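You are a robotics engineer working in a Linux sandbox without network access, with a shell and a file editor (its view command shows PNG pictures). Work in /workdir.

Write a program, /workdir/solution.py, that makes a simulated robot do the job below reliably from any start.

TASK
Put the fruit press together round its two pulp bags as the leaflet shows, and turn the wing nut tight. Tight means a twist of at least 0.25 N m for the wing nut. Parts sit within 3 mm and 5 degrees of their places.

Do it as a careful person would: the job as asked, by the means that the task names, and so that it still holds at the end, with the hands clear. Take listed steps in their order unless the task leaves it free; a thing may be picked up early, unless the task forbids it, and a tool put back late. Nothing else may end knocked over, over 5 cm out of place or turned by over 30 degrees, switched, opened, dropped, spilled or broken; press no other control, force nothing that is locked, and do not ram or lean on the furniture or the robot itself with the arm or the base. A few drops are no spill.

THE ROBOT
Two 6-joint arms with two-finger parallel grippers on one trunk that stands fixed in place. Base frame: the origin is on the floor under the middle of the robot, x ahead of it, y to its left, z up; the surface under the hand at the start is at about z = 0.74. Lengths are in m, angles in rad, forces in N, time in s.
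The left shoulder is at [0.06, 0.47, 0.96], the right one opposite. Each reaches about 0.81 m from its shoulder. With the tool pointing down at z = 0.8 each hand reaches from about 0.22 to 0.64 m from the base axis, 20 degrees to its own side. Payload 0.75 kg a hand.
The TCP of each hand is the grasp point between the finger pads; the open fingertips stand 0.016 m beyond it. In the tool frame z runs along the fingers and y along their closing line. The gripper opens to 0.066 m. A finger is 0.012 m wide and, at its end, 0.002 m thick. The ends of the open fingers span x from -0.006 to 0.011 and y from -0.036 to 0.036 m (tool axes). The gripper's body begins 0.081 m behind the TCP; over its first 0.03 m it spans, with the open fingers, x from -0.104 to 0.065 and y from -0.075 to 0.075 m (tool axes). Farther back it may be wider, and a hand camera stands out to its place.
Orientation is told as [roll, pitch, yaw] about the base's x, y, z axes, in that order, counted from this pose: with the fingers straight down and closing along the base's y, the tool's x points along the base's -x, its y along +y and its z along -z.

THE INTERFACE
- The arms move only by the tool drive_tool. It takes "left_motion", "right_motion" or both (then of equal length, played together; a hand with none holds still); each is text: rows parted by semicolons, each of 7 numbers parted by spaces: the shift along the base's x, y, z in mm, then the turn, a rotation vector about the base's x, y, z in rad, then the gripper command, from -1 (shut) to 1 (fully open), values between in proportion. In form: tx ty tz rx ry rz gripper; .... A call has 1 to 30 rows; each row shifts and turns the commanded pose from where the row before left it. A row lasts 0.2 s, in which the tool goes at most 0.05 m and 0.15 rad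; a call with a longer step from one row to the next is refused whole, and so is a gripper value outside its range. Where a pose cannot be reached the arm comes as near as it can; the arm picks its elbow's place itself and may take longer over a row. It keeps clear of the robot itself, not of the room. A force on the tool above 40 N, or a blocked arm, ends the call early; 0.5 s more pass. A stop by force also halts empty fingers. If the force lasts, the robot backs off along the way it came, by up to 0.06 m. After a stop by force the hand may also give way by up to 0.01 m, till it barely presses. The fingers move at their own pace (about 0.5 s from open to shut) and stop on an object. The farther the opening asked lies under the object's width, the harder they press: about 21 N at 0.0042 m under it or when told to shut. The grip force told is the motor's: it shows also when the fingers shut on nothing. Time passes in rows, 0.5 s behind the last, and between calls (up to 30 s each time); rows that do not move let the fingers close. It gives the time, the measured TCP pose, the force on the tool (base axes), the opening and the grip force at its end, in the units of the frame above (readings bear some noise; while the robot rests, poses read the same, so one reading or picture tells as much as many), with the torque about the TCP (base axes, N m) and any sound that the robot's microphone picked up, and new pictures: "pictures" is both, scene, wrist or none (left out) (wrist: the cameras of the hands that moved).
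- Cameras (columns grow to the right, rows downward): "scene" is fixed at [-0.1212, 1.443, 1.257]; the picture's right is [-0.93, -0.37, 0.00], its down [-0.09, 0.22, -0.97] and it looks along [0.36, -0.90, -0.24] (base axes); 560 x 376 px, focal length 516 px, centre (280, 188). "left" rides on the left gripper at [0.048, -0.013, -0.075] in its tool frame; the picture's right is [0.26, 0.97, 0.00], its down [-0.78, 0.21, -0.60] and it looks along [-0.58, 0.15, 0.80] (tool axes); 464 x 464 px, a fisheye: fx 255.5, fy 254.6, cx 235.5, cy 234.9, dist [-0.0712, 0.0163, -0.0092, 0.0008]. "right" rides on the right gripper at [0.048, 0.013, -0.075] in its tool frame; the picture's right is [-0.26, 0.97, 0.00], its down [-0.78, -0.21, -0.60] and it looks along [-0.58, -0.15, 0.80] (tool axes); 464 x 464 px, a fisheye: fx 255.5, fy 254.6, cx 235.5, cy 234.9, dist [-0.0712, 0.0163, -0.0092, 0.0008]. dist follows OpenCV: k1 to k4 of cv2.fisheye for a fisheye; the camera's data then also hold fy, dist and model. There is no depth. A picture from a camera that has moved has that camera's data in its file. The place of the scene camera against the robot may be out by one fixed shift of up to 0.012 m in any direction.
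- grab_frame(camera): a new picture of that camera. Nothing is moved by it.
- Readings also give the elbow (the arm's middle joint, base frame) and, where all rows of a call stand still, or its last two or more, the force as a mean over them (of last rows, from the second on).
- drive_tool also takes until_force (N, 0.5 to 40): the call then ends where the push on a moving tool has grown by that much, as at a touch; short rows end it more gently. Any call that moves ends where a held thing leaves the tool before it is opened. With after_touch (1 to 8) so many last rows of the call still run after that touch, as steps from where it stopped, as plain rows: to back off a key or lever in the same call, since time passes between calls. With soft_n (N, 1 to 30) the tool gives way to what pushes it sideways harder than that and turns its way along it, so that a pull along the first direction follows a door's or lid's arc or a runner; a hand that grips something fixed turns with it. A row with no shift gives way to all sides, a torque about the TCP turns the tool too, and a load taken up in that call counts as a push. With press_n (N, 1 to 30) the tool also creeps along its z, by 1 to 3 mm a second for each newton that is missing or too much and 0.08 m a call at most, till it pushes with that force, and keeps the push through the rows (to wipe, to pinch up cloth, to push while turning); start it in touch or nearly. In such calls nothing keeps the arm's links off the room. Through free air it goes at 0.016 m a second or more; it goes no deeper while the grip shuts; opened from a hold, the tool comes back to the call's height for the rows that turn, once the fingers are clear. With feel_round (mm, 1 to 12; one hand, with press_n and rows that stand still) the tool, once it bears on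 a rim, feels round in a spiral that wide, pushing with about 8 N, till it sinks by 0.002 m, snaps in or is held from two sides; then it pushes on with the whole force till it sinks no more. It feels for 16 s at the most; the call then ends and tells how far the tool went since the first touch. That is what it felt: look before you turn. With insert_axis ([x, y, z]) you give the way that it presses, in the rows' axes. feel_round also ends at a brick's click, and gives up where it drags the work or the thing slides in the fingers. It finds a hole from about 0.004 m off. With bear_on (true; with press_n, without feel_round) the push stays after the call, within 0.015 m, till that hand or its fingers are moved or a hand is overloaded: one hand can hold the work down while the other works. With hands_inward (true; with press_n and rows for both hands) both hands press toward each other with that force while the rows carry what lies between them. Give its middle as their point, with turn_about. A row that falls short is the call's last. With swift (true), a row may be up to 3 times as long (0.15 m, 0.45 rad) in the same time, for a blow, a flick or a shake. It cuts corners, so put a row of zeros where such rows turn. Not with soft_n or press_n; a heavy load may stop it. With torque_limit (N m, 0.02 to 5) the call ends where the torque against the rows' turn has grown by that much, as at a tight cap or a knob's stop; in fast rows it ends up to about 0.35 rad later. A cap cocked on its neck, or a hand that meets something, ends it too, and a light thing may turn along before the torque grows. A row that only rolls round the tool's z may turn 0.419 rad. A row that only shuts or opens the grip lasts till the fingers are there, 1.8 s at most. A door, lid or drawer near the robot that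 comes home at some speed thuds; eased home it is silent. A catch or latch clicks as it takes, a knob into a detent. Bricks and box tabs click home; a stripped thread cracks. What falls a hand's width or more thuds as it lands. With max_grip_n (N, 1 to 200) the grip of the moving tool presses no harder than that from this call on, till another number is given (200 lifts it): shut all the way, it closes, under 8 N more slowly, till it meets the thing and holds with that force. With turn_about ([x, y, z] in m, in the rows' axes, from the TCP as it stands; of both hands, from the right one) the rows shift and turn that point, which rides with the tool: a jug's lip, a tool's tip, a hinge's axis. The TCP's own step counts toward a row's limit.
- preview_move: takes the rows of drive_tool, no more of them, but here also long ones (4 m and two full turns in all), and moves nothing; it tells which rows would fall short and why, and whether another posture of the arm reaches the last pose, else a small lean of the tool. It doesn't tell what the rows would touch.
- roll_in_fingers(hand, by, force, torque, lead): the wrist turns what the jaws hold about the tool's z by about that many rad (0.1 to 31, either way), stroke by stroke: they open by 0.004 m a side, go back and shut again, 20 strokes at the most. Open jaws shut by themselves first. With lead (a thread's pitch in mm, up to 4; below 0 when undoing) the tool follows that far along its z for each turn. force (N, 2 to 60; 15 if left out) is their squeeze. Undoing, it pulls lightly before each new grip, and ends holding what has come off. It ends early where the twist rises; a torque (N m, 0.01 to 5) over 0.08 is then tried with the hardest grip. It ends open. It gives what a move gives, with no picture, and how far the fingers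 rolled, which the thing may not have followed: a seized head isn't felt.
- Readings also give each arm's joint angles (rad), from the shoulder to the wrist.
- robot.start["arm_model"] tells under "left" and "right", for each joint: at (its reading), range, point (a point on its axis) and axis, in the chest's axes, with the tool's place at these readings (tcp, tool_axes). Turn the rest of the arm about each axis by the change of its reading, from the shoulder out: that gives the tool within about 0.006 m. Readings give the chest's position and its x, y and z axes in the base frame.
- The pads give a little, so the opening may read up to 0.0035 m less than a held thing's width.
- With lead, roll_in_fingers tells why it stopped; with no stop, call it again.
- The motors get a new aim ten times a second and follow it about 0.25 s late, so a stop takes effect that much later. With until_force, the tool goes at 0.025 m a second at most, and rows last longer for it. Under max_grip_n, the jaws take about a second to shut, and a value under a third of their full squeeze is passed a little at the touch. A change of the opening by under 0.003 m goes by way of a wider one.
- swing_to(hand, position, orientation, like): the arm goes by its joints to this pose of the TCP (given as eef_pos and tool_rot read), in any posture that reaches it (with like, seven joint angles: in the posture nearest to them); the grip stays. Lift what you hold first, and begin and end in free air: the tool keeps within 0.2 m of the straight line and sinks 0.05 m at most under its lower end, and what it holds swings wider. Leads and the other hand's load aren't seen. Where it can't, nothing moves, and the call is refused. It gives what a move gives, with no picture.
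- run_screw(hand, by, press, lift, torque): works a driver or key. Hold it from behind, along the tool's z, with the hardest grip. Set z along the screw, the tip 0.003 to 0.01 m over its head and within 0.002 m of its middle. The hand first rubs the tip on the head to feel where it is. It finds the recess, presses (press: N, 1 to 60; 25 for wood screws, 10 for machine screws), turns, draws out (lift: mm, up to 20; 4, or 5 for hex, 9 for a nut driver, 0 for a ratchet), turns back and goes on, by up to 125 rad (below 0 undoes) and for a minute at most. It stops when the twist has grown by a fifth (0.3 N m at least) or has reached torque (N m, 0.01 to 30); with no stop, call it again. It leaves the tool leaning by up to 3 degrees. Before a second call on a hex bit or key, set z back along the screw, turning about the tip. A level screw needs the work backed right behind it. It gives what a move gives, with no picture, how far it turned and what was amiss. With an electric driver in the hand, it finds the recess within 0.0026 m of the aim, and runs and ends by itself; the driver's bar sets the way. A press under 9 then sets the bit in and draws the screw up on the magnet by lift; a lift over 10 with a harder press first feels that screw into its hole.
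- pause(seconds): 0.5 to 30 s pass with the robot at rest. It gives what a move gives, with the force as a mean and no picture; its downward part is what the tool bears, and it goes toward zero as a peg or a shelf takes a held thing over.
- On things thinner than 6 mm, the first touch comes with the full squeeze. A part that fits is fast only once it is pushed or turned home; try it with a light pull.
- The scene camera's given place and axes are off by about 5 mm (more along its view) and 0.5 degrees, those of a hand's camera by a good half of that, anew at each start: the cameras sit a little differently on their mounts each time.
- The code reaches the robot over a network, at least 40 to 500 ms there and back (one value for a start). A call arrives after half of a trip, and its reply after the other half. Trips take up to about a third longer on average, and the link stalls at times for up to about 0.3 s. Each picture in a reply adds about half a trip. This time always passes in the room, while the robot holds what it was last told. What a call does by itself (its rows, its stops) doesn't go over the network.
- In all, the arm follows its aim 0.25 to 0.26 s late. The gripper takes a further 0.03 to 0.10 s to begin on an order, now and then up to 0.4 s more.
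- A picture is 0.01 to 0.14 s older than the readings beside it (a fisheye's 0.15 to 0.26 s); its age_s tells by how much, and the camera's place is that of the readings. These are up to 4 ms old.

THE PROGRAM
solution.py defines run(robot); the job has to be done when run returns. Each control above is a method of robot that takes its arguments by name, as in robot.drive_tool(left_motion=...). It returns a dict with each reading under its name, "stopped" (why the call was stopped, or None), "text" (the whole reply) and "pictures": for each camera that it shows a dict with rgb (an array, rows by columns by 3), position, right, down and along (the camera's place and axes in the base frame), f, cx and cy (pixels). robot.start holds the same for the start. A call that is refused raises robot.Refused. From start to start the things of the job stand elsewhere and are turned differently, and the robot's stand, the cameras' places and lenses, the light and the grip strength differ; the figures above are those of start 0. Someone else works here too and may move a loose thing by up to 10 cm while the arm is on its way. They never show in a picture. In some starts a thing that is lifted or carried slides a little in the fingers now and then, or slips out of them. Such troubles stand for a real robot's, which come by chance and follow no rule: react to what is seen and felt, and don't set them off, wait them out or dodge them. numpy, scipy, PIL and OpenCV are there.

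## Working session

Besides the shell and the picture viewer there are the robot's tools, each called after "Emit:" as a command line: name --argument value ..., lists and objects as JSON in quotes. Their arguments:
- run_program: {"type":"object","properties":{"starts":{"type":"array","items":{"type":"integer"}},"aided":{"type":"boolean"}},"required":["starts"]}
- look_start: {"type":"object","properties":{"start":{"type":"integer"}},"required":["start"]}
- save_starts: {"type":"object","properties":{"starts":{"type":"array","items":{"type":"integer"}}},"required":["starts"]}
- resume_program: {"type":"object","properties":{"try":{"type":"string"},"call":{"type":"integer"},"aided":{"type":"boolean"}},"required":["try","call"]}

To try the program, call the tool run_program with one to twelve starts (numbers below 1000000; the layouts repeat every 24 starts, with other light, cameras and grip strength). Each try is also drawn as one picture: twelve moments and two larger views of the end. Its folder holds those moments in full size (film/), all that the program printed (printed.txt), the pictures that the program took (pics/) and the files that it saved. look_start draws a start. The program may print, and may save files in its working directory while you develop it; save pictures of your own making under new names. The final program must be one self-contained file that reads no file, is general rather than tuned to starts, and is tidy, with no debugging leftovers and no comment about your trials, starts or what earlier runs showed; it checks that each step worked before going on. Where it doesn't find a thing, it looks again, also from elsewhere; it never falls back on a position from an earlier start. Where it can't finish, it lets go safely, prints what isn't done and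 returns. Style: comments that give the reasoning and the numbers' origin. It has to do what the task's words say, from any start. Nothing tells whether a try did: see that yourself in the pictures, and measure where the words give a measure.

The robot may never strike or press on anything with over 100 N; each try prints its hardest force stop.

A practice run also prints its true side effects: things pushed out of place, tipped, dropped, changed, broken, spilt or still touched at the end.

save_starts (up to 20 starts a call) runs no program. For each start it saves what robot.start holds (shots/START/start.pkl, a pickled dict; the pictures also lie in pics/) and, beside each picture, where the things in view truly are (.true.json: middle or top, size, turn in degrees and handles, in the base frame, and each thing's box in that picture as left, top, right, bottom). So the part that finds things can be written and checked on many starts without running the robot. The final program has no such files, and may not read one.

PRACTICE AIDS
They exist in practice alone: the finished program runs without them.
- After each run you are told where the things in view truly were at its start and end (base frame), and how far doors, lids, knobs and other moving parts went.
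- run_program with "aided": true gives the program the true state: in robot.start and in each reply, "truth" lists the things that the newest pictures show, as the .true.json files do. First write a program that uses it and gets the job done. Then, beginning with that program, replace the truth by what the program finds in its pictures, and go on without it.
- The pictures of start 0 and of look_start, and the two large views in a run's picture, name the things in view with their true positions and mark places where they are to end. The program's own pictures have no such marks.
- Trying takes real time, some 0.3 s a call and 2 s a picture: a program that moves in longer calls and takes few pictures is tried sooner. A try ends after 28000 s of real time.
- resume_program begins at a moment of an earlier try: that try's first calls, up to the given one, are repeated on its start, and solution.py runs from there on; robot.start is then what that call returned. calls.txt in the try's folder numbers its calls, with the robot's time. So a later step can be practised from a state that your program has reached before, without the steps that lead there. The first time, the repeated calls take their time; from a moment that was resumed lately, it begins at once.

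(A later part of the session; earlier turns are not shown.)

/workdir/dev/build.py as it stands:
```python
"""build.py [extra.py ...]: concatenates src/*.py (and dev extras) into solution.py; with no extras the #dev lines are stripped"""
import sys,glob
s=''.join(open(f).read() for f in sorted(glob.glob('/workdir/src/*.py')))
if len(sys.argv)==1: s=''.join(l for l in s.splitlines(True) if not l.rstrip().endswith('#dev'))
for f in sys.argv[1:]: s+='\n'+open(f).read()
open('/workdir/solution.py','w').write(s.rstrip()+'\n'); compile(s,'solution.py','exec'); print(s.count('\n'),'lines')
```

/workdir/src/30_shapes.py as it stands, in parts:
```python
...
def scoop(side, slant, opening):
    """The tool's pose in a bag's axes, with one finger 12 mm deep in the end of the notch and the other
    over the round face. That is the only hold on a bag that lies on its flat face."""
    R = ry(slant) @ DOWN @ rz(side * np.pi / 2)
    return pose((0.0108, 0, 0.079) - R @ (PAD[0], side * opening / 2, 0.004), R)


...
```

```bash
cd /workdir; sed -i 's/R @ (PAD\[0\], side \* opening \/ 2, 0.004), R)/R @ (PAD[0], -side * opening \/ 2, 0.004), R)/' src/30_shapes.py; python dev/build.py dev/rec.py dev/x3.py; time python dev/t20.py; cat src/70_hands.py
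```

```text
2341 lines
[[-0.     0.866 -0.5    0.041]
 [ 1.     0.     0.    -0.003]
 [ 0.    -0.5   -0.866  0.066]] self 0.002517794671598172 [ 0.0078 -0.0064  0.083 ] ground -0.00023671630270899252 [ 0.004  -0.0041  0.071 ]
[[-0.    -0.866 -0.5    0.041]
 [-1.     0.     0.     0.003]
 [ 0.     0.5   -0.866  0.066]] self 0.002517794671598172 [0.0078 0.0064 0.083 ] ground -0.00023671630270899252 [0.004  0.0041 0.071 ]
78 [38, 77] 68 [(62, np.float64(4.502416845819969)), (63, np.float64(4.802416845819969)), (64, np.float64(5.102416845819969)), (65, np.float64(4.502416845819969)), (66, np.float64(4.802416845819969)), (67, np.float64(5.102416845819969))]
nut [inf inf] [[4.5024 4.8024 5.1024 4.5024 4.8024 5.1024]
 [4.5024 4.8024 5.1024 4.5024 4.8024 5.1024]]
[[4.5737 4.5024    inf    inf 4.5024 4.5024    inf    inf 4.9142 4.5024    inf    inf]
 [9.0761 9.0048    inf    inf 9.0048 9.0048    inf    inf 9.4166 9.0048    inf    inf]]
stave [inf inf] [0 0] [np.float64(inf), np.float64(inf), np.float64(inf), np.float64(inf), np.float64(inf)]
inf
# ---------------------------------------------------------------- picking and placing
LIFT = 0.045  # takes the fingers clear of a part, or a part out of the rack


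class Place(NamedTuple):
    """Where a part is to go."""
    T: np.ndarray  # in the pan's axes if it is in the press, else in the room's
    in_press: bool = False
    catches: tuple = ()  # the heights over the place at which the part may catch on a rim
    drop: float = 0.0  # from how high it may be let slide home where the fingers have no room
    feel: bool = False  # whether the hand may feel for the way in; a tall part would tip in the fingers
    play: bool = False  # whether the part stays wherever it is set down, with nothing to guide it
    thread: float = 0.0  # how far it may be screwed down from there

    @property
    def top(self):
        return max((*self.catches, 0.004))

    @property
    def lift(self):
        """How far above the place the part, or the fingers that have let it go, are free."""
        return max(LIFT, self.top + 0.015)

    def attitudes(self, shape):
        """The ways round in which a part may be put here; on a thread any will do."""
        return pose(R=rz(np.arange(24) * np.pi / 12)) if self.thread else shape.alike

    def takes(self, shape, goal, seen, roughly=False):
        """Whether a part that is seen so is home. The task allows 3 mm and 5 degrees, and pictures err by
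        up to 1.5 mm and show parts 1 mm too low. A part that is guided is either home or far off."""
        off = gap(seen @ pose(shape.middle), goal @ pose(shape.middle))
        near = norm(off[:2]) < 0.0024 and abs(off[5]) < 4 * DEG if self.play and not roughly else norm(off[:2]) < 0.005
        return near and -0.006 - self.thread < off[2] < 0.003 and norm(off[3:5]) < 5 * DEG


class Hands:
    def __init__(self, room, eyes):
        self.room, self.eyes = room, eyes

    def pose_of(self, place):
        return self.eyes.pan.T @ place.T if place.in_press else place.T

    def place_costs(self, arm, thing, place):
        """As Room.holds, for each height of letting go; and these heights. If the thing is in the hand,
        the only grip is the one that it has."""
        drops, held = np.linspace(0, place.drop, 1 + math.ceil(place.drop / 0.004)), bool(arm.load)
        grips = [Grip(inv(arm.load[1]), arm.opening + 0.002, 0, 0)] if held else None
        return np.array([self.room.holds(arm, thing, shifted(self.pose_of(place), drop * UP), place.lift - drop,
                                         grips, True, held, place.attitudes(thing.shape))
                         + 30 * drop for drop in drops]), drops

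    def place_table(self, thing, place):
        """The cost of putting the thing there, for each arm (rows) and grip (columns)."""
        return np.array([self.place_costs(arm, thing, place)[0].min((0, 1)) for arm in self.room.arms])

    def lift_for(self, thing):
        """How far the thing has to rise to be free."""
        if not self.eyes.over_pan(thing):
            return LIFT
        seat = SEATS[thing.shape][0]
        return max(LIFT, apply(self.pose_of(seat), thing.shape.middle)[2] + seat.lift - thing.middle[2])

    def pick_table(self, thing, place=None):
        """The same for taking it from where it is, or from the place."""
        T, lift = (self.pose_of(place), place.lift) if place else (thing.T, self.lift_for(thing))
        return np.array([self.room.holds(arm, thing, T, lift).min(0) for arm in self.room.arms]) + 0.3 * thing.mishaps

    def pick(self, arm, thing, index):
        """Takes the thing with its grip of that index."""
        shape, room = thing.shape, self.room
        grip, lift = shape.grips[index], self.lift_for(thing)
        costs = room.holds(arm, thing, thing.T, lift, [grip])[:, 0]
        q = arm.ik(thing.T @ shape.alike @ grip.T)
        attitude = shape.alike[np.argmin(costs + 0.1 * np.nan_to_num(norm(q[:, 3:] - [0, 1.3, 0], axis=1)))]
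        thing.T = thing.T @ attitude
        room.go(arm, arm.ik(shifted(thing.T @ grip.T, lift * UP)))
        if arm.grip < FULL_OPENING:
            arm.set_grip(FULL_OPENING)
        # One view cannot tell the distance well, so the part's height is taken as known.
        views, doubt = unexplained(room, [self.eyes.look(arm)], [thing]), spread(0.003, 0.003, 0.0004, 0.01, 0.01, 0.05)
        fit = refined(room, shape, thing.T, doubt, views, [thing], 7)
        note("pick", shape.name, arm.side, index, fit.quality, fit.score, fit.count, gap(fit.T, thing.T) * 1e3)  #dev
        shot("pick", views[0], [(shape, fit.T)])  #dev
        if fit.score < 0.5 or fit.quality < 0.1:
            raise Lost(thing)
        thing.T, tool = fit.T, fit.T @ grip.T
        arm.set_grip(grip.opening)
        up = unit(UP - tool[2, 1] * tool[:3, 1])  # along the fingers' faces, should the thing lean
        arm.approach(shifted(tool, 0.024 * up), PAD)
        for stop in (0.008, 0):
            if not arm.sink(lambda: -arm.miss(tool, PAD)[:3] @ up, stop, up):
                raise Lost(thing, "was in the way of the fingers")
            note("down", arm.miss(shifted(tool, stop * up), PAD) * 1e3)  #dev
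        arm.set_grip(0)
        note("shut", arm.opening, grip.width, arm.miss(tool, PAD) * 1e3)  #dev
        if not abs(arm.opening - grip.width + 0.001) < (0.014 if grip.scoops else 0.005):
            raise Lost(thing, "was missed by the fingers")
        held = inv(arm.tool) @ thing.T
        held[1, 3] = inv(grip.T)[1, 3]  # the fingers have centred it
        arm.load, arm.load_width, thing.seat = (thing, held), arm.opening, None
        arm.slide(lift * UP, rest=2)
        if grip.scoops:  # the bag has turned between the fingers; their opening tells how far
            slants = np.radians(np.arange(31))
            slant = np.interp(arm.opening, (0.038 + 0.012 * np.sin(slants)) / np.cos(slants), slants)
            arm.load = thing, inv(scoop(grip.scoops, slant, arm.opening))
            note("scooped", arm.opening, slant)  #dev
        self.eyes.in_hand(self.eyes.look(arm))

    def hover(self, arm, place):
        """Holds the load just above its place, as the hand's camera sees both. Returns the load's
        goal, its attitude there, and from how high it has to be let go."""
        thing, shape, eyes = arm.load[0], arm.load[0].shape, self.eyes
        attitudes = place.attitudes(shape)
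        for _ in range(3):
            held = arm.load[1]
            costs, drops = self.place_costs(arm, thing, place)
            if not np.isfinite(costs.min()):
                raise NoWay("no room to put the %s down" % shape.name)
            way = norm(arm.ik(self.pose_of(place) @ attitudes @ inv(held)) - arm.q, axis=1)
            drop, attitude, _ = np.unravel_index((costs + 0.02 * np.nan_to_num(way)[:, None]).argmin(), costs.shape)
            drop, attitude = drops[drop], attitudes[attitude]
            goal = self.pose_of(place) @ attitude
            note("put", shape.name, arm.side, place.in_press, costs.min(), drop)  #dev
            self.room.go(arm, arm.ik(shifted(goal, (max(place.top, drop) + 0.016) * UP) @ inv(held)))
            view = eyes.look(arm)
            if place.in_press:
                pan = eyes.sight_pan(view)
                if pan is None:
                    raise Lost(eyes.pan)
                goal = pan @ place.T @ attitude
            eyes.in_hand(view)
            if norm(gap(arm.load[1], held)[3:]) < 0.06:
                break
        return goal, attitude, drop

    def lower(self, arm, place, goal, drop):
        """Lowers the load in short steps, so that it is not forced if it catches on a rim; then the
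        hand feels for the way in. Tells whether the load came down to the drop. With no drop it is
        aimed 2 mm too low, as pictures tell least well how far down it hangs; but one with play is kept
        2 mm too high, because bearing down bends the arm and pushes it aside."""
        tool = goal @ inv(arm.load[1])
        point = apply(inv(tool), self.pose_of(place)[:3, 3])
        stops = [catch - depth for catch in place.catches for depth in (0.006, 0.013)]
        stops = [stop for stop in (*stops, *np.arange(drop + 0.005, place.top - 0.02, 0.025)) if stop > drop + 0.003]

        def height():
            return -arm.miss(tool, point)[2]

        arm.approach(shifted(tool, max(place.top + 0.005, drop) * UP), point, 0.001)
        for stop in sorted(stops, reverse=True) + [drop or (0.002 if place.play else -0.002)]:
            if height() > stop + 0.003 and not arm.sink(height, stop):
                caught = height()
                note("caught", stop, arm.miss(tool, point) * 1e3, arm.reply[arm.side + "_force"])  #dev
                if not place.feel:  # past the rim it finds its own way
                    return caught < max(drop + 0.004, min(place.catches or (0.027,)) - 0.011)
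                if caught < max(place.drop + 0.002, min(0.004, place.top / 2)):
                    return True
                arm.relax()
                arm.approach(shifted(tool, (caught + 0.004) * UP), point, 0.001)
                arm.feel()
                note("felt", arm.miss(tool, point) * 1e3)  #dev
                if height() > max(caught - 0.003, drop + 0.004):
                    return False
            note("down", stop, arm.miss(shifted(tool, stop * UP), point) * 1e3, arm.reply[arm.side + "_force"])  #dev
            if not place.feel and place.in_press and norm(arm.miss(tool, point)[:2]) > 0.007:
                return False  # it stands on the rim, and tips in the fingers
        return height() < max(drop, 0.001) + 0.004

    def went_in(self, arm, place, goal):
        """A stave that stands on its socket's rim may creep up in the fingers, and would fall if let go."""
        if place.feel or place.play or not place.in_press:
            return True
        middle = pose(arm.load[0].shape.middle)
        off = gap(self.eyes.load_seen(self.eyes.look(arm), np.arange(-0.02, 0.006, 0.005)) @ middle, goal @ middle)
        note("went", off * 1e3)  #dev
        return off[2] < place.top - 0.008 and norm(off[3:5]) < 7 * DEG

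    def true_up(self, arm, goal):
        """Trims a load with play once more. As it is let go it rocks back toward the hand by 0.7 mm."""
        tool, point = goal @ inv(arm.load[1]), apply(arm.load[1], arm.load[0].shape.middle)
        tool = shifted(tool, 0.0007 * unit(tool[:3, :3] @ (point - PAD) * [1, 1, 0]))
        note("aside", arm.miss(tool, point) * 1e3)  #dev
        arm.settle(shifted(tool, max(0.002, -arm.miss(tool, point)[2]) * UP), point, 0.0008)

    def let_go(self, arm, lift):
        """Opens as far as there is room, and draws the fingers off upward."""
        thing, _ = arm.load
        openings = np.minimum(arm.opening + 0.002 + np.array([LET_GO, 0.008, 0.012]), FULL_OPENING)
        room = self.room.clearance(arm, np.array([arm.q] * 3), openings, [thing])
        arm.load = None
        arm.set_grip(openings[np.argmax(np.minimum(room, 0.002) + 0.1 * openings)])
        arm.slide(lift * UP)

    def put(self, arm, place):
        """Lowers the load onto its place and lets go."""
        thing, _ = arm.load
        for attempt in range(9):
            goal, attitude, drop = self.hover(arm, place)
            # If two tries miss alike, the pictures are biased; the next ones go round the aim.
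            aside = (attempt > 1) * (0.003 if place.feel else 0.001) * heading(2.4 * attempt)
            if self.lower(arm, place, shifted(goal, aside), drop) and self.went_in(arm, place, goal):
                break
            # The touch may have shifted it in the fingers. That is best seen up where nothing hides it.
            arm.relax()
            rise = max(place.lift, place.in_press * (STAVE_TOP + 0.005 - place.T[2, 3]))
            arm.slide((goal[2, 3] + rise - (arm.tool @ arm.load[1])[2, 3]) * UP, rest=2)
            self.eyes.in_hand(self.eyes.look(arm), np.arange(-0.015, 0.011, 0.005))
            self.eyes.calibration.pan_may_have_moved(0.002, 0.02)
        else:
            raise Trouble("the %s does not go into its place" % thing.shape.name)
        if place.play:
            self.true_up(arm, goal)
        else:
            arm.relax()
        thing.T = goal
        self.let_go(arm, max(LIFT, place.lift - drop))
        if place.in_press:
            thing.seat, thing.in_pan = place, place.T @ attitude
            self.eyes.calibration.pan_may_have_moved(0.001, 0.005)
            self.check(arm, [other for other in self.room.things if other.seat and other.shape is thing.shape])

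    def check(self, arm, things):
        """A thing that sits badly is put in anew; twice at most, and only if it can be gripped."""
        for thing, seen in self.eyes.inspect(arm, things).items():
            thing.T, thing.in_pan, thing.reseats = seen, inv(self.eyes.pan.T) @ seen, thing.reseats + 1
            note("OFF", thing.shape.name)  #dev
            if thing.reseats <= 2:
                with contextlib.suppress(NoWay):
                    return self.carry(thing, thing.seat)

    def back_off(self, arm):
        """After a setback: eases the hand, and takes it up out of whatever it was doing."""
        if arm.parked or arm.tool[2, 3] > TABLE + SPINDLE_TOP + 0.06 and not arm.aim_is_guess:
            return
        if self.eyes.calibration:
            self.eyes.calibration.pan_may_have_moved(0.003, 0.03)
        arm.relax()
        if not arm.load:
            arm.set_grip(max(arm.grip, arm.opening + 0.012))
        arm.slide(LIFT * UP)

    def carry(self, thing, place):
        costs = self.pick_table(thing) + self.place_table(thing, place)
        if not np.isfinite(costs.min()):
            raise NoWay("no hand can take the %s there" % thing.shape.name)
        arm, index = np.unravel_index(costs.argmin(), costs.shape)
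        thing.mishaps[arm, index] += 1  # unless all goes well
        self.pick(self.room.arms[arm], thing, index)
        self.put(self.room.arms[arm], place)
        thing.mishaps[arm, index] -= 1

    def free_spots(self, thing, count):
        """Random places on level ground where the thing stands well clear of the others."""
        room, shape = self.room, thing.shape
        points = np.c_[RANDOM.uniform((0.2, -0.55), (0.6, 0.55), (4000, 2)), np.zeros(4000)]
        points[::2, 1] *= 0.3  # half of them where both hands reach
        points[:, 2] = room.lookup(room.height, points)
        radius = norm((shape.skin - shape.middle)[:, :2], axis=1).max()
        rim = points[:, None] + (radius + 0.015) * heading(np.arange(12) * np.pi / 6)
        level = (room.lookup(room.table, rim) & (room.lookup(room.height, rim) == points[:, 2:])
                 & (room.lookup(room.lowest, rim) == points[:, 2:])).all(1)
        points = points[level & (room.distance(points + 0.01 * UP, [thing], ground=False) > radius + 0.025)][:count]
        R = rz(RANDOM.uniform(0, 2 * np.pi, len(points)))
        return [Place(T, drop=0.004) for T in pose(points - R @ (shape.middle * [1, 1, 0]), R)]

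    def best_stop(self, thing, stops, onward):
        """The best of the stops on the thing's way to a place whose costs are onward, and its cost."""
        first, best = self.pick_table(thing), (None, np.inf)
        for stop in stops:
            there = self.pick_table(thing, stop)
            cost = (first + there).min() + (there + onward).min()
            if cost < best[1]:
                best = stop, cost
        return best

    def bring(self, thing, place, stops=None):
        """Takes the thing to the place, by way of a stop where it changes hands or grips if need be.
        If no one stop will do, it is only brought nearer."""
        onward = self.place_table(thing, place)
        direct = (self.pick_table(thing) + onward).min()
        if direct > 1.5:
            stop, cost = self.best_stop(thing, self.free_spots(thing, 120) if stops is None else stops, onward)
            if min(cost, direct) > 3:
                stop, cost = min((stop, cost), self.best_stop(thing, self.free_spots(thing, 400), onward), key=lambda best: best[1])
            note("relay", thing.shape.name, direct, cost)  #dev
            if np.isinf(min(cost, direct)):
                return self.bring_nearer(thing)
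            if cost + 1 < direct:
                self.carry(thing, stop)
        self.carry(thing, place)

    def bring_nearer(self, thing):
        """Sets the thing down where it can be gripped in the most ways."""
        first, best = self.pick_table(thing), (np.exp(-self.pick_table(thing)).sum(), None)
        for stop in self.free_spots(thing, 200):
            there = self.pick_table(thing, stop)
            if (first + there).min() < 4:
                best = max(best, (np.exp(-there).sum(), stop), key=lambda choice: choice[0])
        if best[1] is None:
            raise NoWay("no hand can take the %s to its place" % thing.shape.name)
        self.carry(thing, best[1])
real	0m2.630s
user	0m4.332s
sys	0m0.187s
```

```bash
cd /workdir; cat src/80_job.py; cat src/25_hand.py
```

```text
# ---------------------------------------------------------------- the job
def seat(height, catches, drop=0.0, turn=0.0, radius=0.0, play=False):
    """A place in the press; all heights are over the table."""
    return Place(pose(radius * heading(turn) + height * UP, rz(turn)), True, tuple(c - height for c in catches), drop,
                 SPINDLE_TOP in catches, play)


SCREEN_TOP = 0.048
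BAG_TOP, STAVE_TOP = SCREEN_TOP + 0.08, 0.155
HUB_TOP = BAG_TOP + 0.05
SEATS = {SCREEN: [seat(SCREEN_TOP - 0.003, [SPINDLE_TOP, SOCKET_TOP], 0.032)],
         BAG: [seat(SCREEN_TOP, [SCREEN_TOP + 0.019], 0.028, turn, 0.0018, play=True) for turn in (0, np.pi)],
         STAVE: [seat(STAVE_TOP - 0.11, [SOCKET_TOP], 0, k * np.pi / 4, SOCKET_RADIUS) for k in range(8)],
         HOOP: [seat(STAVE_TOP - 0.018, [STAVE_TOP], play=True)],
         PLATE: [seat(BAG_TOP, [SPINDLE_TOP, STAVE_TOP + 0.003])],
         WASHER: [seat(HUB_TOP, [SPINDLE_TOP], 0.004)],
         NUT: [seat(SPINDLE_TOP - 0.005, [SPINDLE_TOP])._replace(thread=0.015)]}  # it sinks 5 mm before it bites


# The robot refuses to aim a low hand nearer to its bench than this, and in pulling the pan the hand
# trails its aim by the stretch (20 N at 0.5 N a mm).
NEAREST_PULL, STRETCH = 0.204, 0.04


# The task asks for 0.25 N m; the motor's friction blurs the reading. Once the nut bears, its twist
# grows by about 1 N m a radian. A stroke ends where, rolled back by half a turn, the next can begin.
TIGHT, NUT_STIFFNESS, STROKE_END = 0.42, 1.0, 1.9
PATIENCE = 2900  # s; the job takes about half of that


class Job:
    def __init__(self, robot):
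        self.room = Room([Arm(robot, "left"), Arm(robot, "right")])
        self.eyes = Eyes(robot, self.room)
        self.hands = Hands(self.room, self.eyes)
        self.pan_is_near = self.tight = False
        self.pulls = self.setbacks_in_a_row = 0
        for arm in self.room.arms:
            find_mount(arm, robot.start["pictures"][arm.side])

    def loose(self, shape):
        return [thing for thing in self.room.things if thing.shape is shape and not thing.seat]

    def free_seats(self, shape):
        return [seat for seat in SEATS[shape] if all(thing.seat is not seat for thing in self.room.things)]

    def pan_target(self):
        """Where the pan had best stand, and the things in its way there. For the nut one hand must
        reach it straight from above; the nearer it is to the staves' hand, the fewer change hands."""
        room, pan = self.room, self.eyes.pan
        shifts = np.c_[grid(np.arange(-0.26, 0.011, 0.005), np.arange(-0.1, 0.101, 0.005)), np.zeros(55 * 41)]
        way = pan.T[:3, 3] + shifts[:, None] * np.linspace(0.25, 1, 7)[:, None]
        # The pan swings round by some degrees as it is pulled, so its feet need room.
        margin = CELL * ndimage.distance_transform_edt(room.table & (room.height == TABLE))
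        feet = room.lookup(margin, way[:, :, None] + FEET @ pan.T[:3, :3].T).min(2)
        left, right = (norm((way[:, -1] - arm.shoulder)[:, :2], axis=1) for arm in room.arms)
        cost = (20 * np.maximum(0, np.minimum(left, right) - 0.51) + 2 * np.maximum(0, left - 0.5)
                + 100 * np.maximum(0, NEAREST_PULL + STRETCH + PAN_RADIUS - way[:, -1, 0])
                + 0.5 * np.maximum(0, right - 0.55) + 0.3 * norm(shifts, axis=1)
                + 40 * np.maximum(0, 0.035 - feet[:, -1]) + 40 * np.maximum(0, 0.025 - feet.min(1)))
        spout = way + 0.12 * pan.T[:3, 0]
        blocked = {}
        for thing in room.things:
            if thing is not pan and not thing.seat:
                skin = apply(thing.T, thing.shape.skin)[::3, :2]
                body, tip = (norm(at[..., None, :2] - skin, axis=-1).min((1, 2)) for at in (way, spout))
                blocked[thing] = (body < PAN_RADIUS + 0.025) | (tip < 0.04)
                cost = cost + blocked[thing] * (1.0 if thing.shape is STAVE else 0.06)
        cost[norm(shifts, axis=1).argmin()] -= 0.1 + 0.3 * self.pulls  # a small gain is not worth another pull
        best = cost.argmin()
        note("target", shifts[best], cost[best], left[best], right[best], feet[best].min())  #dev
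        return shifts[best], [thing for thing in blocked if blocked[thing][best]]

    def clear_away(self, thing, shift):
        """Sets a thing down out of the pan's way, where it can be taken on to its seat."""
        room, hands, pan = self.room, self.hands, self.eyes.pan
        ghosts = [Thing(PAN, shifted(pan.T, share * shift)) for share in (0.5, 1)]
        room.things += ghosts
        stops = hands.free_spots(thing, 120)
        room.things = room.things[:-2]
        place = SEATS[thing.shape][0]
        pan.T, T = ghosts[1].T, pan.T
        onward = np.minimum(hands.place_table(thing, place), 3)
        pan.T = T
        stop, _ = hands.best_stop(thing, stops, onward)
        if stop is None:
            raise NoWay("no place to put the %s aside" % thing.shape.name)
        hands.carry(thing, stop)

    def drag_pan(self, shift):
        """Pulls the pan by its rim, which is gripped as nearly ahead of its middle as can be,
        with the fingertips just above the spout."""
        room, pan = self.room, self.eyes.pan
        ahead, choices = math.atan2(shift[1], shift[0]), []
        aside, lean, flip = grid(np.radians(np.arange(-60, 61, 5)), np.radians([-15, 0, 10, 20]), [-1, 1]).T
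        R = leaning(ahead + aside + np.pi, lean, flip * np.pi / 2)
        tools = pose(pan.T[:3, 3] + 0.103 * heading(ahead + aside) + 0.0575 * UP - R @ PAD, R)
        for arm in room.arms:
            q = arm.ik(np.stack([shifted(tools, step) for step in (0 * UP, LIFT * UP, shift + 0.04 * unit(shift),
                                                                   shift + LIFT * UP)]))
            slack = arm.slack(q).min(0)
            for i in np.flatnonzero(slack > 0.05):
                if room.clearance(arm, q[[0, 1, 3], i], 0.024, [pan]).min() > 0.005:
                    choices.append((2 * abs(aside[i]) + abs(lean[i]) + 3 * max(0, 0.25 - slack[i]), arm, tools[i]))
        if not choices:
            raise NoWay("no hand can reach the pan's rim")
        cost, arm, tool = min(choices, key=lambda choice: choice[0])
        note("drag", arm.side, cost)  #dev
        room.go(arm, arm.ik(shifted(tool, LIFT * UP)))
        held, seen = inv(pan.T) @ tool, self.eyes.sight_pan(self.eyes.look(arm))
        if seen is None:
            raise Lost(pan)
        tool = seen @ held
        arm.set_grip(0.024)
        arm.approach(shifted(tool, 0.02 * UP), PAD, 0.002)
        arm.slide(arm.miss(tool, PAD)[2] * UP, 0.3)
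        arm.set_grip(0)
        note("rim", arm.opening, arm.miss(tool, PAD) * 1e3)  #dev
        with contextlib.suppress(Trouble):  # if the rim slips away, the pan is looked for and pulled anew
            for pull in range(3):  # further pulls make up for the stretch
                short = arm.miss(shifted(tool, shift), PAD)[:3] * [1, 1, 0]
                note("pull", arm.opening, arm.miss(shifted(tool, shift), PAD) * 1e3, arm.reply[arm.side + "_force"])  #dev
                if short @ unit(shift) < 0.005 or arm.miss(arm.fk(arm.plan), PAD)[:3] @ unit(shift) > 1.4 * STRETCH:
                    break
                share = (arm.fk(arm.aim)[0, 3] - NEAREST_PULL) / max(-short[0], 0.001)
                arm.slide(short * np.clip(share, 0, min(1, STRETCH / norm(short)) if pull else 1), 0.2)
        note("pulled", arm.opening, arm.miss(shifted(tool, shift), PAD) * 1e3, arm.reply[arm.side + "_force"])  #dev
        arm.relax()
        pan.T = shifted(pan.T, (arm.tool - tool)[:3, 3] * [1, 1, 0])
        self.pulls, pan.lost = self.pulls + 1, True
        arm.set_grip(0.024)
        arm.slide(0.05 * UP)

    def pull_pan_near(self):
        shift, things = self.pan_target()
        if norm(shift) < 0.012:
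            self.pan_is_near = True
        elif things:
            self.clear_away(things[0], shift)
        else:
            self.drag_pan(shift)

    def fit_next(self, shape):
        """Puts in one part of this kind. Parts are matched with seats so that the grips suit both,
        and the seat that would be hardest to fill last comes first."""
        room, hands = self.room, self.hands
        things, seats = self.loose(shape), self.free_seats(shape)
        picks = np.array([hands.pick_table(thing) for thing in things])
        costs = np.array([(picks + hands.place_table(things[0], seat)).min((1, 2)) for seat in seats])
        costs = np.minimum(costs, 5 + np.minimum(picks.min((1, 2)), 5))
        partners = linear_sum_assignment(costs)[1]
        late = []
        for seat, partner in zip(seats, partners):
            others = [Thing(shape, hands.pose_of(other)) for other in seats if other is not seat]
            room.things += others
            late.append((picks[partner] + hands.place_table(things[0], seat)).min())
            room.things = room.things[:len(room.things) - len(others)]
        first = np.lexsort((costs[np.arange(len(seats)), partners], np.minimum(late, 9)))[-1]
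        note("next", shape.name, costs[np.arange(len(seats)), partners], np.array(late), first)  #dev
        stops = [seat for seat in seats if seat is not seats[first]] if shape is STAVE else None
        hands.bring(things[partners[first]], seats[first], stops)

    def deliver(self, arm, to_seat):
        """Gets rid of a load that a setback has left in the hand: to its seat, or else to the table."""
        hands, thing = self.hands, arm.load[0]
        seats = self.free_seats(thing.shape) if to_seat and self.pan_is_near and thing.shape is self.next_shape() else []
        for places in (seats, hands.free_spots(thing, 120), hands.free_spots(thing, 400)):
            costs = [hands.place_costs(arm, thing, place)[0].min() for place in places]
            if np.isfinite(costs).any():
                return hands.put(arm, places[np.argmin(costs)])
        raise NoWay("no room to put the %s down" % thing.shape.name)

    def turn_nut(self):
        """One stroke: a hand takes the nut's hub from above and rolls till it is tight, or half a turn."""
        room, eyes, grip = self.room, self.eyes, NUT.grips[0]
        nut = next(thing for thing in room.things if thing.shape is NUT)
        above = shifted(nut.T @ NUT.alike @ grip.T, LIFT * UP)
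        arm = min(room.arms, key=lambda arm: norm(nut.middle - arm.shoulder))
        q = arm.ik(above)
        if np.isnan(q).any():
            raise NoWay("no hand reaches the wing nut from above")
        attitude = np.argmin(np.abs(q[:, 5] - (STROKE_END - np.pi)))
        room.go(arm, q[attitude])
        view = eyes.look(arm)
        pan = eyes.sight_pan(view)
        if pan is None:
            raise Lost(eyes.pan)
        expected, doubt = pan @ nut.in_pan @ NUT.alike[attitude], spread(0.0007, 0.0007, 0.002, 0.01, 0.01, 0.1)
        fit = refined(room, NUT, expected, doubt, [view], [nut], 7)
        if fit.score < 0.5:  # it may not have followed the last stroke
            fit = max((refined(room, NUT, expected @ pose(R=rz(turn)), doubt, [view], [nut], 7)
                       for turn in np.arange(-1.5, 1.6, 0.2)), key=lambda fit: fit.score)
        seen = inv(pan) @ fit.T
        note("nut", fit.quality, fit.score, fit.count, seen[:3, 3] * 1e3, wrap(yaw_of(seen) - yaw_of(nut.in_pan), np.pi))  #dev
        shot("nut", view, [(NUT, fit.T)])  #dev
        if fit.score < 0.45:
            raise Lost(nut)
        nut.in_pan = pose(seen[2, 3] * UP, rz(yaw_of(seen)))
        tool = pose(apply(pan, seen[2, 3] * UP), rz(yaw_of(fit.T))) @ grip.T
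        arm.set_grip(grip.opening + 0.006)
        arm.approach(shifted(tool, 0.024 * UP) @ pose(R=rz(-0.06)), PAD)
        friction = arm.roll(0.06)
        if not arm.sink(lambda: -arm.miss(tool, PAD)[2], 0):
            raise Trouble("the fingers do not go over the wing nut")
        arm.set_grip(0)
        if not -0.006 < arm.opening - grip.width < 0.005:
            raise Trouble("the fingers have missed the wing nut's hub")
        start, twist = arm.q[5], 0.0
        twists = []  #dev
        while twist < TIGHT and arm.plan[5] < STROKE_END - 0.01:
            step = np.clip((TIGHT - twist) / NUT_STIFFNESS, 0.07, 0.36)
            twist = arm.roll(min(step, STROKE_END - arm.plan[5])) - friction
            twists.append(twist)  #dev
        note("stroke", friction, arm.opening, np.array(twists))  #dev
        self.tight = twist >= TIGHT
        nut.in_pan = nut.in_pan @ pose(R=rz(start - arm.q[5]))
        arm.relax()
        arm.set_grip(grip.opening + 0.006)
        arm.slide(LIFT * UP)
        eyes.follow_pan()

    def next_shape(self):
        return next((shape for shape in SEATS if self.free_seats(shape)), None)

    def refind(self, thing):
        """Looks for a lost thing, which may turn out to be in its place after all."""
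        self.eyes.refind(thing)
        for seat, attitude in itertools.product(self.free_seats(thing.shape), thing.shape.alike):
            goal = self.hands.pose_of(seat) @ attitude
            if not thing.lost and seat.takes(thing.shape, goal, thing.T, roughly=thing.shape is BAG):
                thing.seat, thing.in_pan = seat, inv(self.eyes.pan.T) @ thing.T

    def step(self):
        """Does the next thing that is due, by what is known now."""
        room, eyes = self.room, self.eyes
        loaded, lost = [arm for arm in room.arms if arm.load], [thing for thing in room.things if thing.lost]
        if eyes.pan is None or room.unknown_top:
            for arm in room.arms:
                room.park(arm)
            eyes.start_over()
        elif eyes.pan.lost:
            eyes.refind_pan()
        elif loaded:
            self.deliver(loaded[0], self.setbacks_in_a_row < 2)
        elif lost:
            self.refind(lost[0])
        elif not self.pan_is_near:
            self.pull_pan_near()
        elif self.next_shape():
            self.fit_next(self.next_shape())
        else:
            self.turn_nut()

    def undone(self):
        missing = ["%s (%d)" % (shape.name, len(self.free_seats(shape))) for shape in SEATS if self.free_seats(shape)]
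        return "; ".join(["not in place: " + ", ".join(missing)] * bool(missing) + ["the wing nut is not tight"])

    def run(self):
        arms = self.room.arms
        while not self.tight and self.setbacks_in_a_row < 5 and max(arm.reply["t"] for arm in arms) < PATIENCE:
            try:
                checkpoint(self, getattr(self.next_shape(), "name", "stroke"))  #dev
                self.step()
                self.setbacks_in_a_row = 0
            except Trouble as trouble:
                note("TROUBLE", trouble)  #dev
                print("Setback: %s." % trouble)
                self.setbacks_in_a_row += 1
                for arm in arms:
                    with contextlib.suppress(Trouble):
                        self.hands.back_off(arm)
        checkpoint(self, "end")  #dev
        for arm in arms:
            with contextlib.suppress(Trouble):
                if arm.load:
                    self.deliver(arm, False)
            with contextlib.suppress(Trouble):
                self.room.park(arm)
        print("The press is together and its wing nut is tight." if self.tight else "Not done: %s." % self.undone())


def run(robot):
    Job(robot).run()
# ---------------------------------------------------------------- the hand
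# Cuts through a finger, measured in pictures (m, tool axes): z, the finger's extent along x, and
# its inner and outer face along y, counted from the inside of its tip.
FINGER = np.array([[0.016, -0.002, 0.009, 0.000, 0.003],
                   [0.000, -0.007, 0.012, 0.001, 0.009],
                   [-0.036, -0.022, 0.021, 0.004, 0.025],
                   [-0.048, -0.027, 0.031, 0.005, 0.027],
                   [-0.081, -0.023, 0.025, 0.005, 0.031]])
PAD = np.array([0.003, 0, 0.008])  # the middle of where the fingers bear on what they hold


def finger_cut(z):
    return [np.interp(-z, -FINGER[:, 0], column) for column in FINGER.T[1:]]


def hand_balls():
    """Balls that fill the shut hand: their middles, how these move with the opening, their radii."""
    balls = []
    for z in (0.0143, 0.009, 0.002, -0.007, -0.018, -0.032, -0.048, -0.066):
        back, front, inner, outer = finger_cut(z)
        radius = (outer - inner) / 2
        balls += [(x, side * (inner + radius), z, side / 2, radius)
                  for x in np.linspace(back + 0.8 * radius, front - 0.8 * radius, 3) for side in (1, -1)]
    balls += [(x, y, -0.093, 0, 0.018) for x in (-0.015, 0.015) for y in np.linspace(-0.064, 0.064, 7)]  # the rail
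    for y in (-0.011, 0.011):  # the fisheye, and the second camera on its bracket
        balls += [(0.049, y, -0.086, 0, 0.02), (-0.095, y, -0.118, 0, 0.026), (-0.058, y, -0.128, 0, 0.024)]
    balls = np.array(balls + [(0, 0, z, 0, 0.045) for z in (-0.13, -0.17)])
    return balls[:, :3], np.outer(balls[:, 3], [0, 1, 0]), balls[:, 4]


BALLS, BALL_TRAVEL, BALL_RADII = hand_balls()


def arm_balls(arm, q, opening):
    """Balls that fill the hand and the forearm, for each of the postures q."""
    tool, centres, _ = arm.links(q)
    hand = apply(tool, BALLS + np.multiply.outer(opening, BALL_TRAVEL))
    forearm = np.linspace(centres[..., 3, :], centres[..., 2, :], 6, axis=-2)
    return np.concatenate([hand, forearm], -2), np.r_[BALL_RADII, [0.05] * 6]


def leaning(bearing, lean, roll=0.0):
    """The tool's axes with the fingers leaning from straight down toward the bearing.
    Unrolled, they close level, and the fisheye is on their lower side if the lean is positive."""
    return rz(bearing) @ ry(-np.asarray(lean)) @ DOWN @ rz(roll)
```

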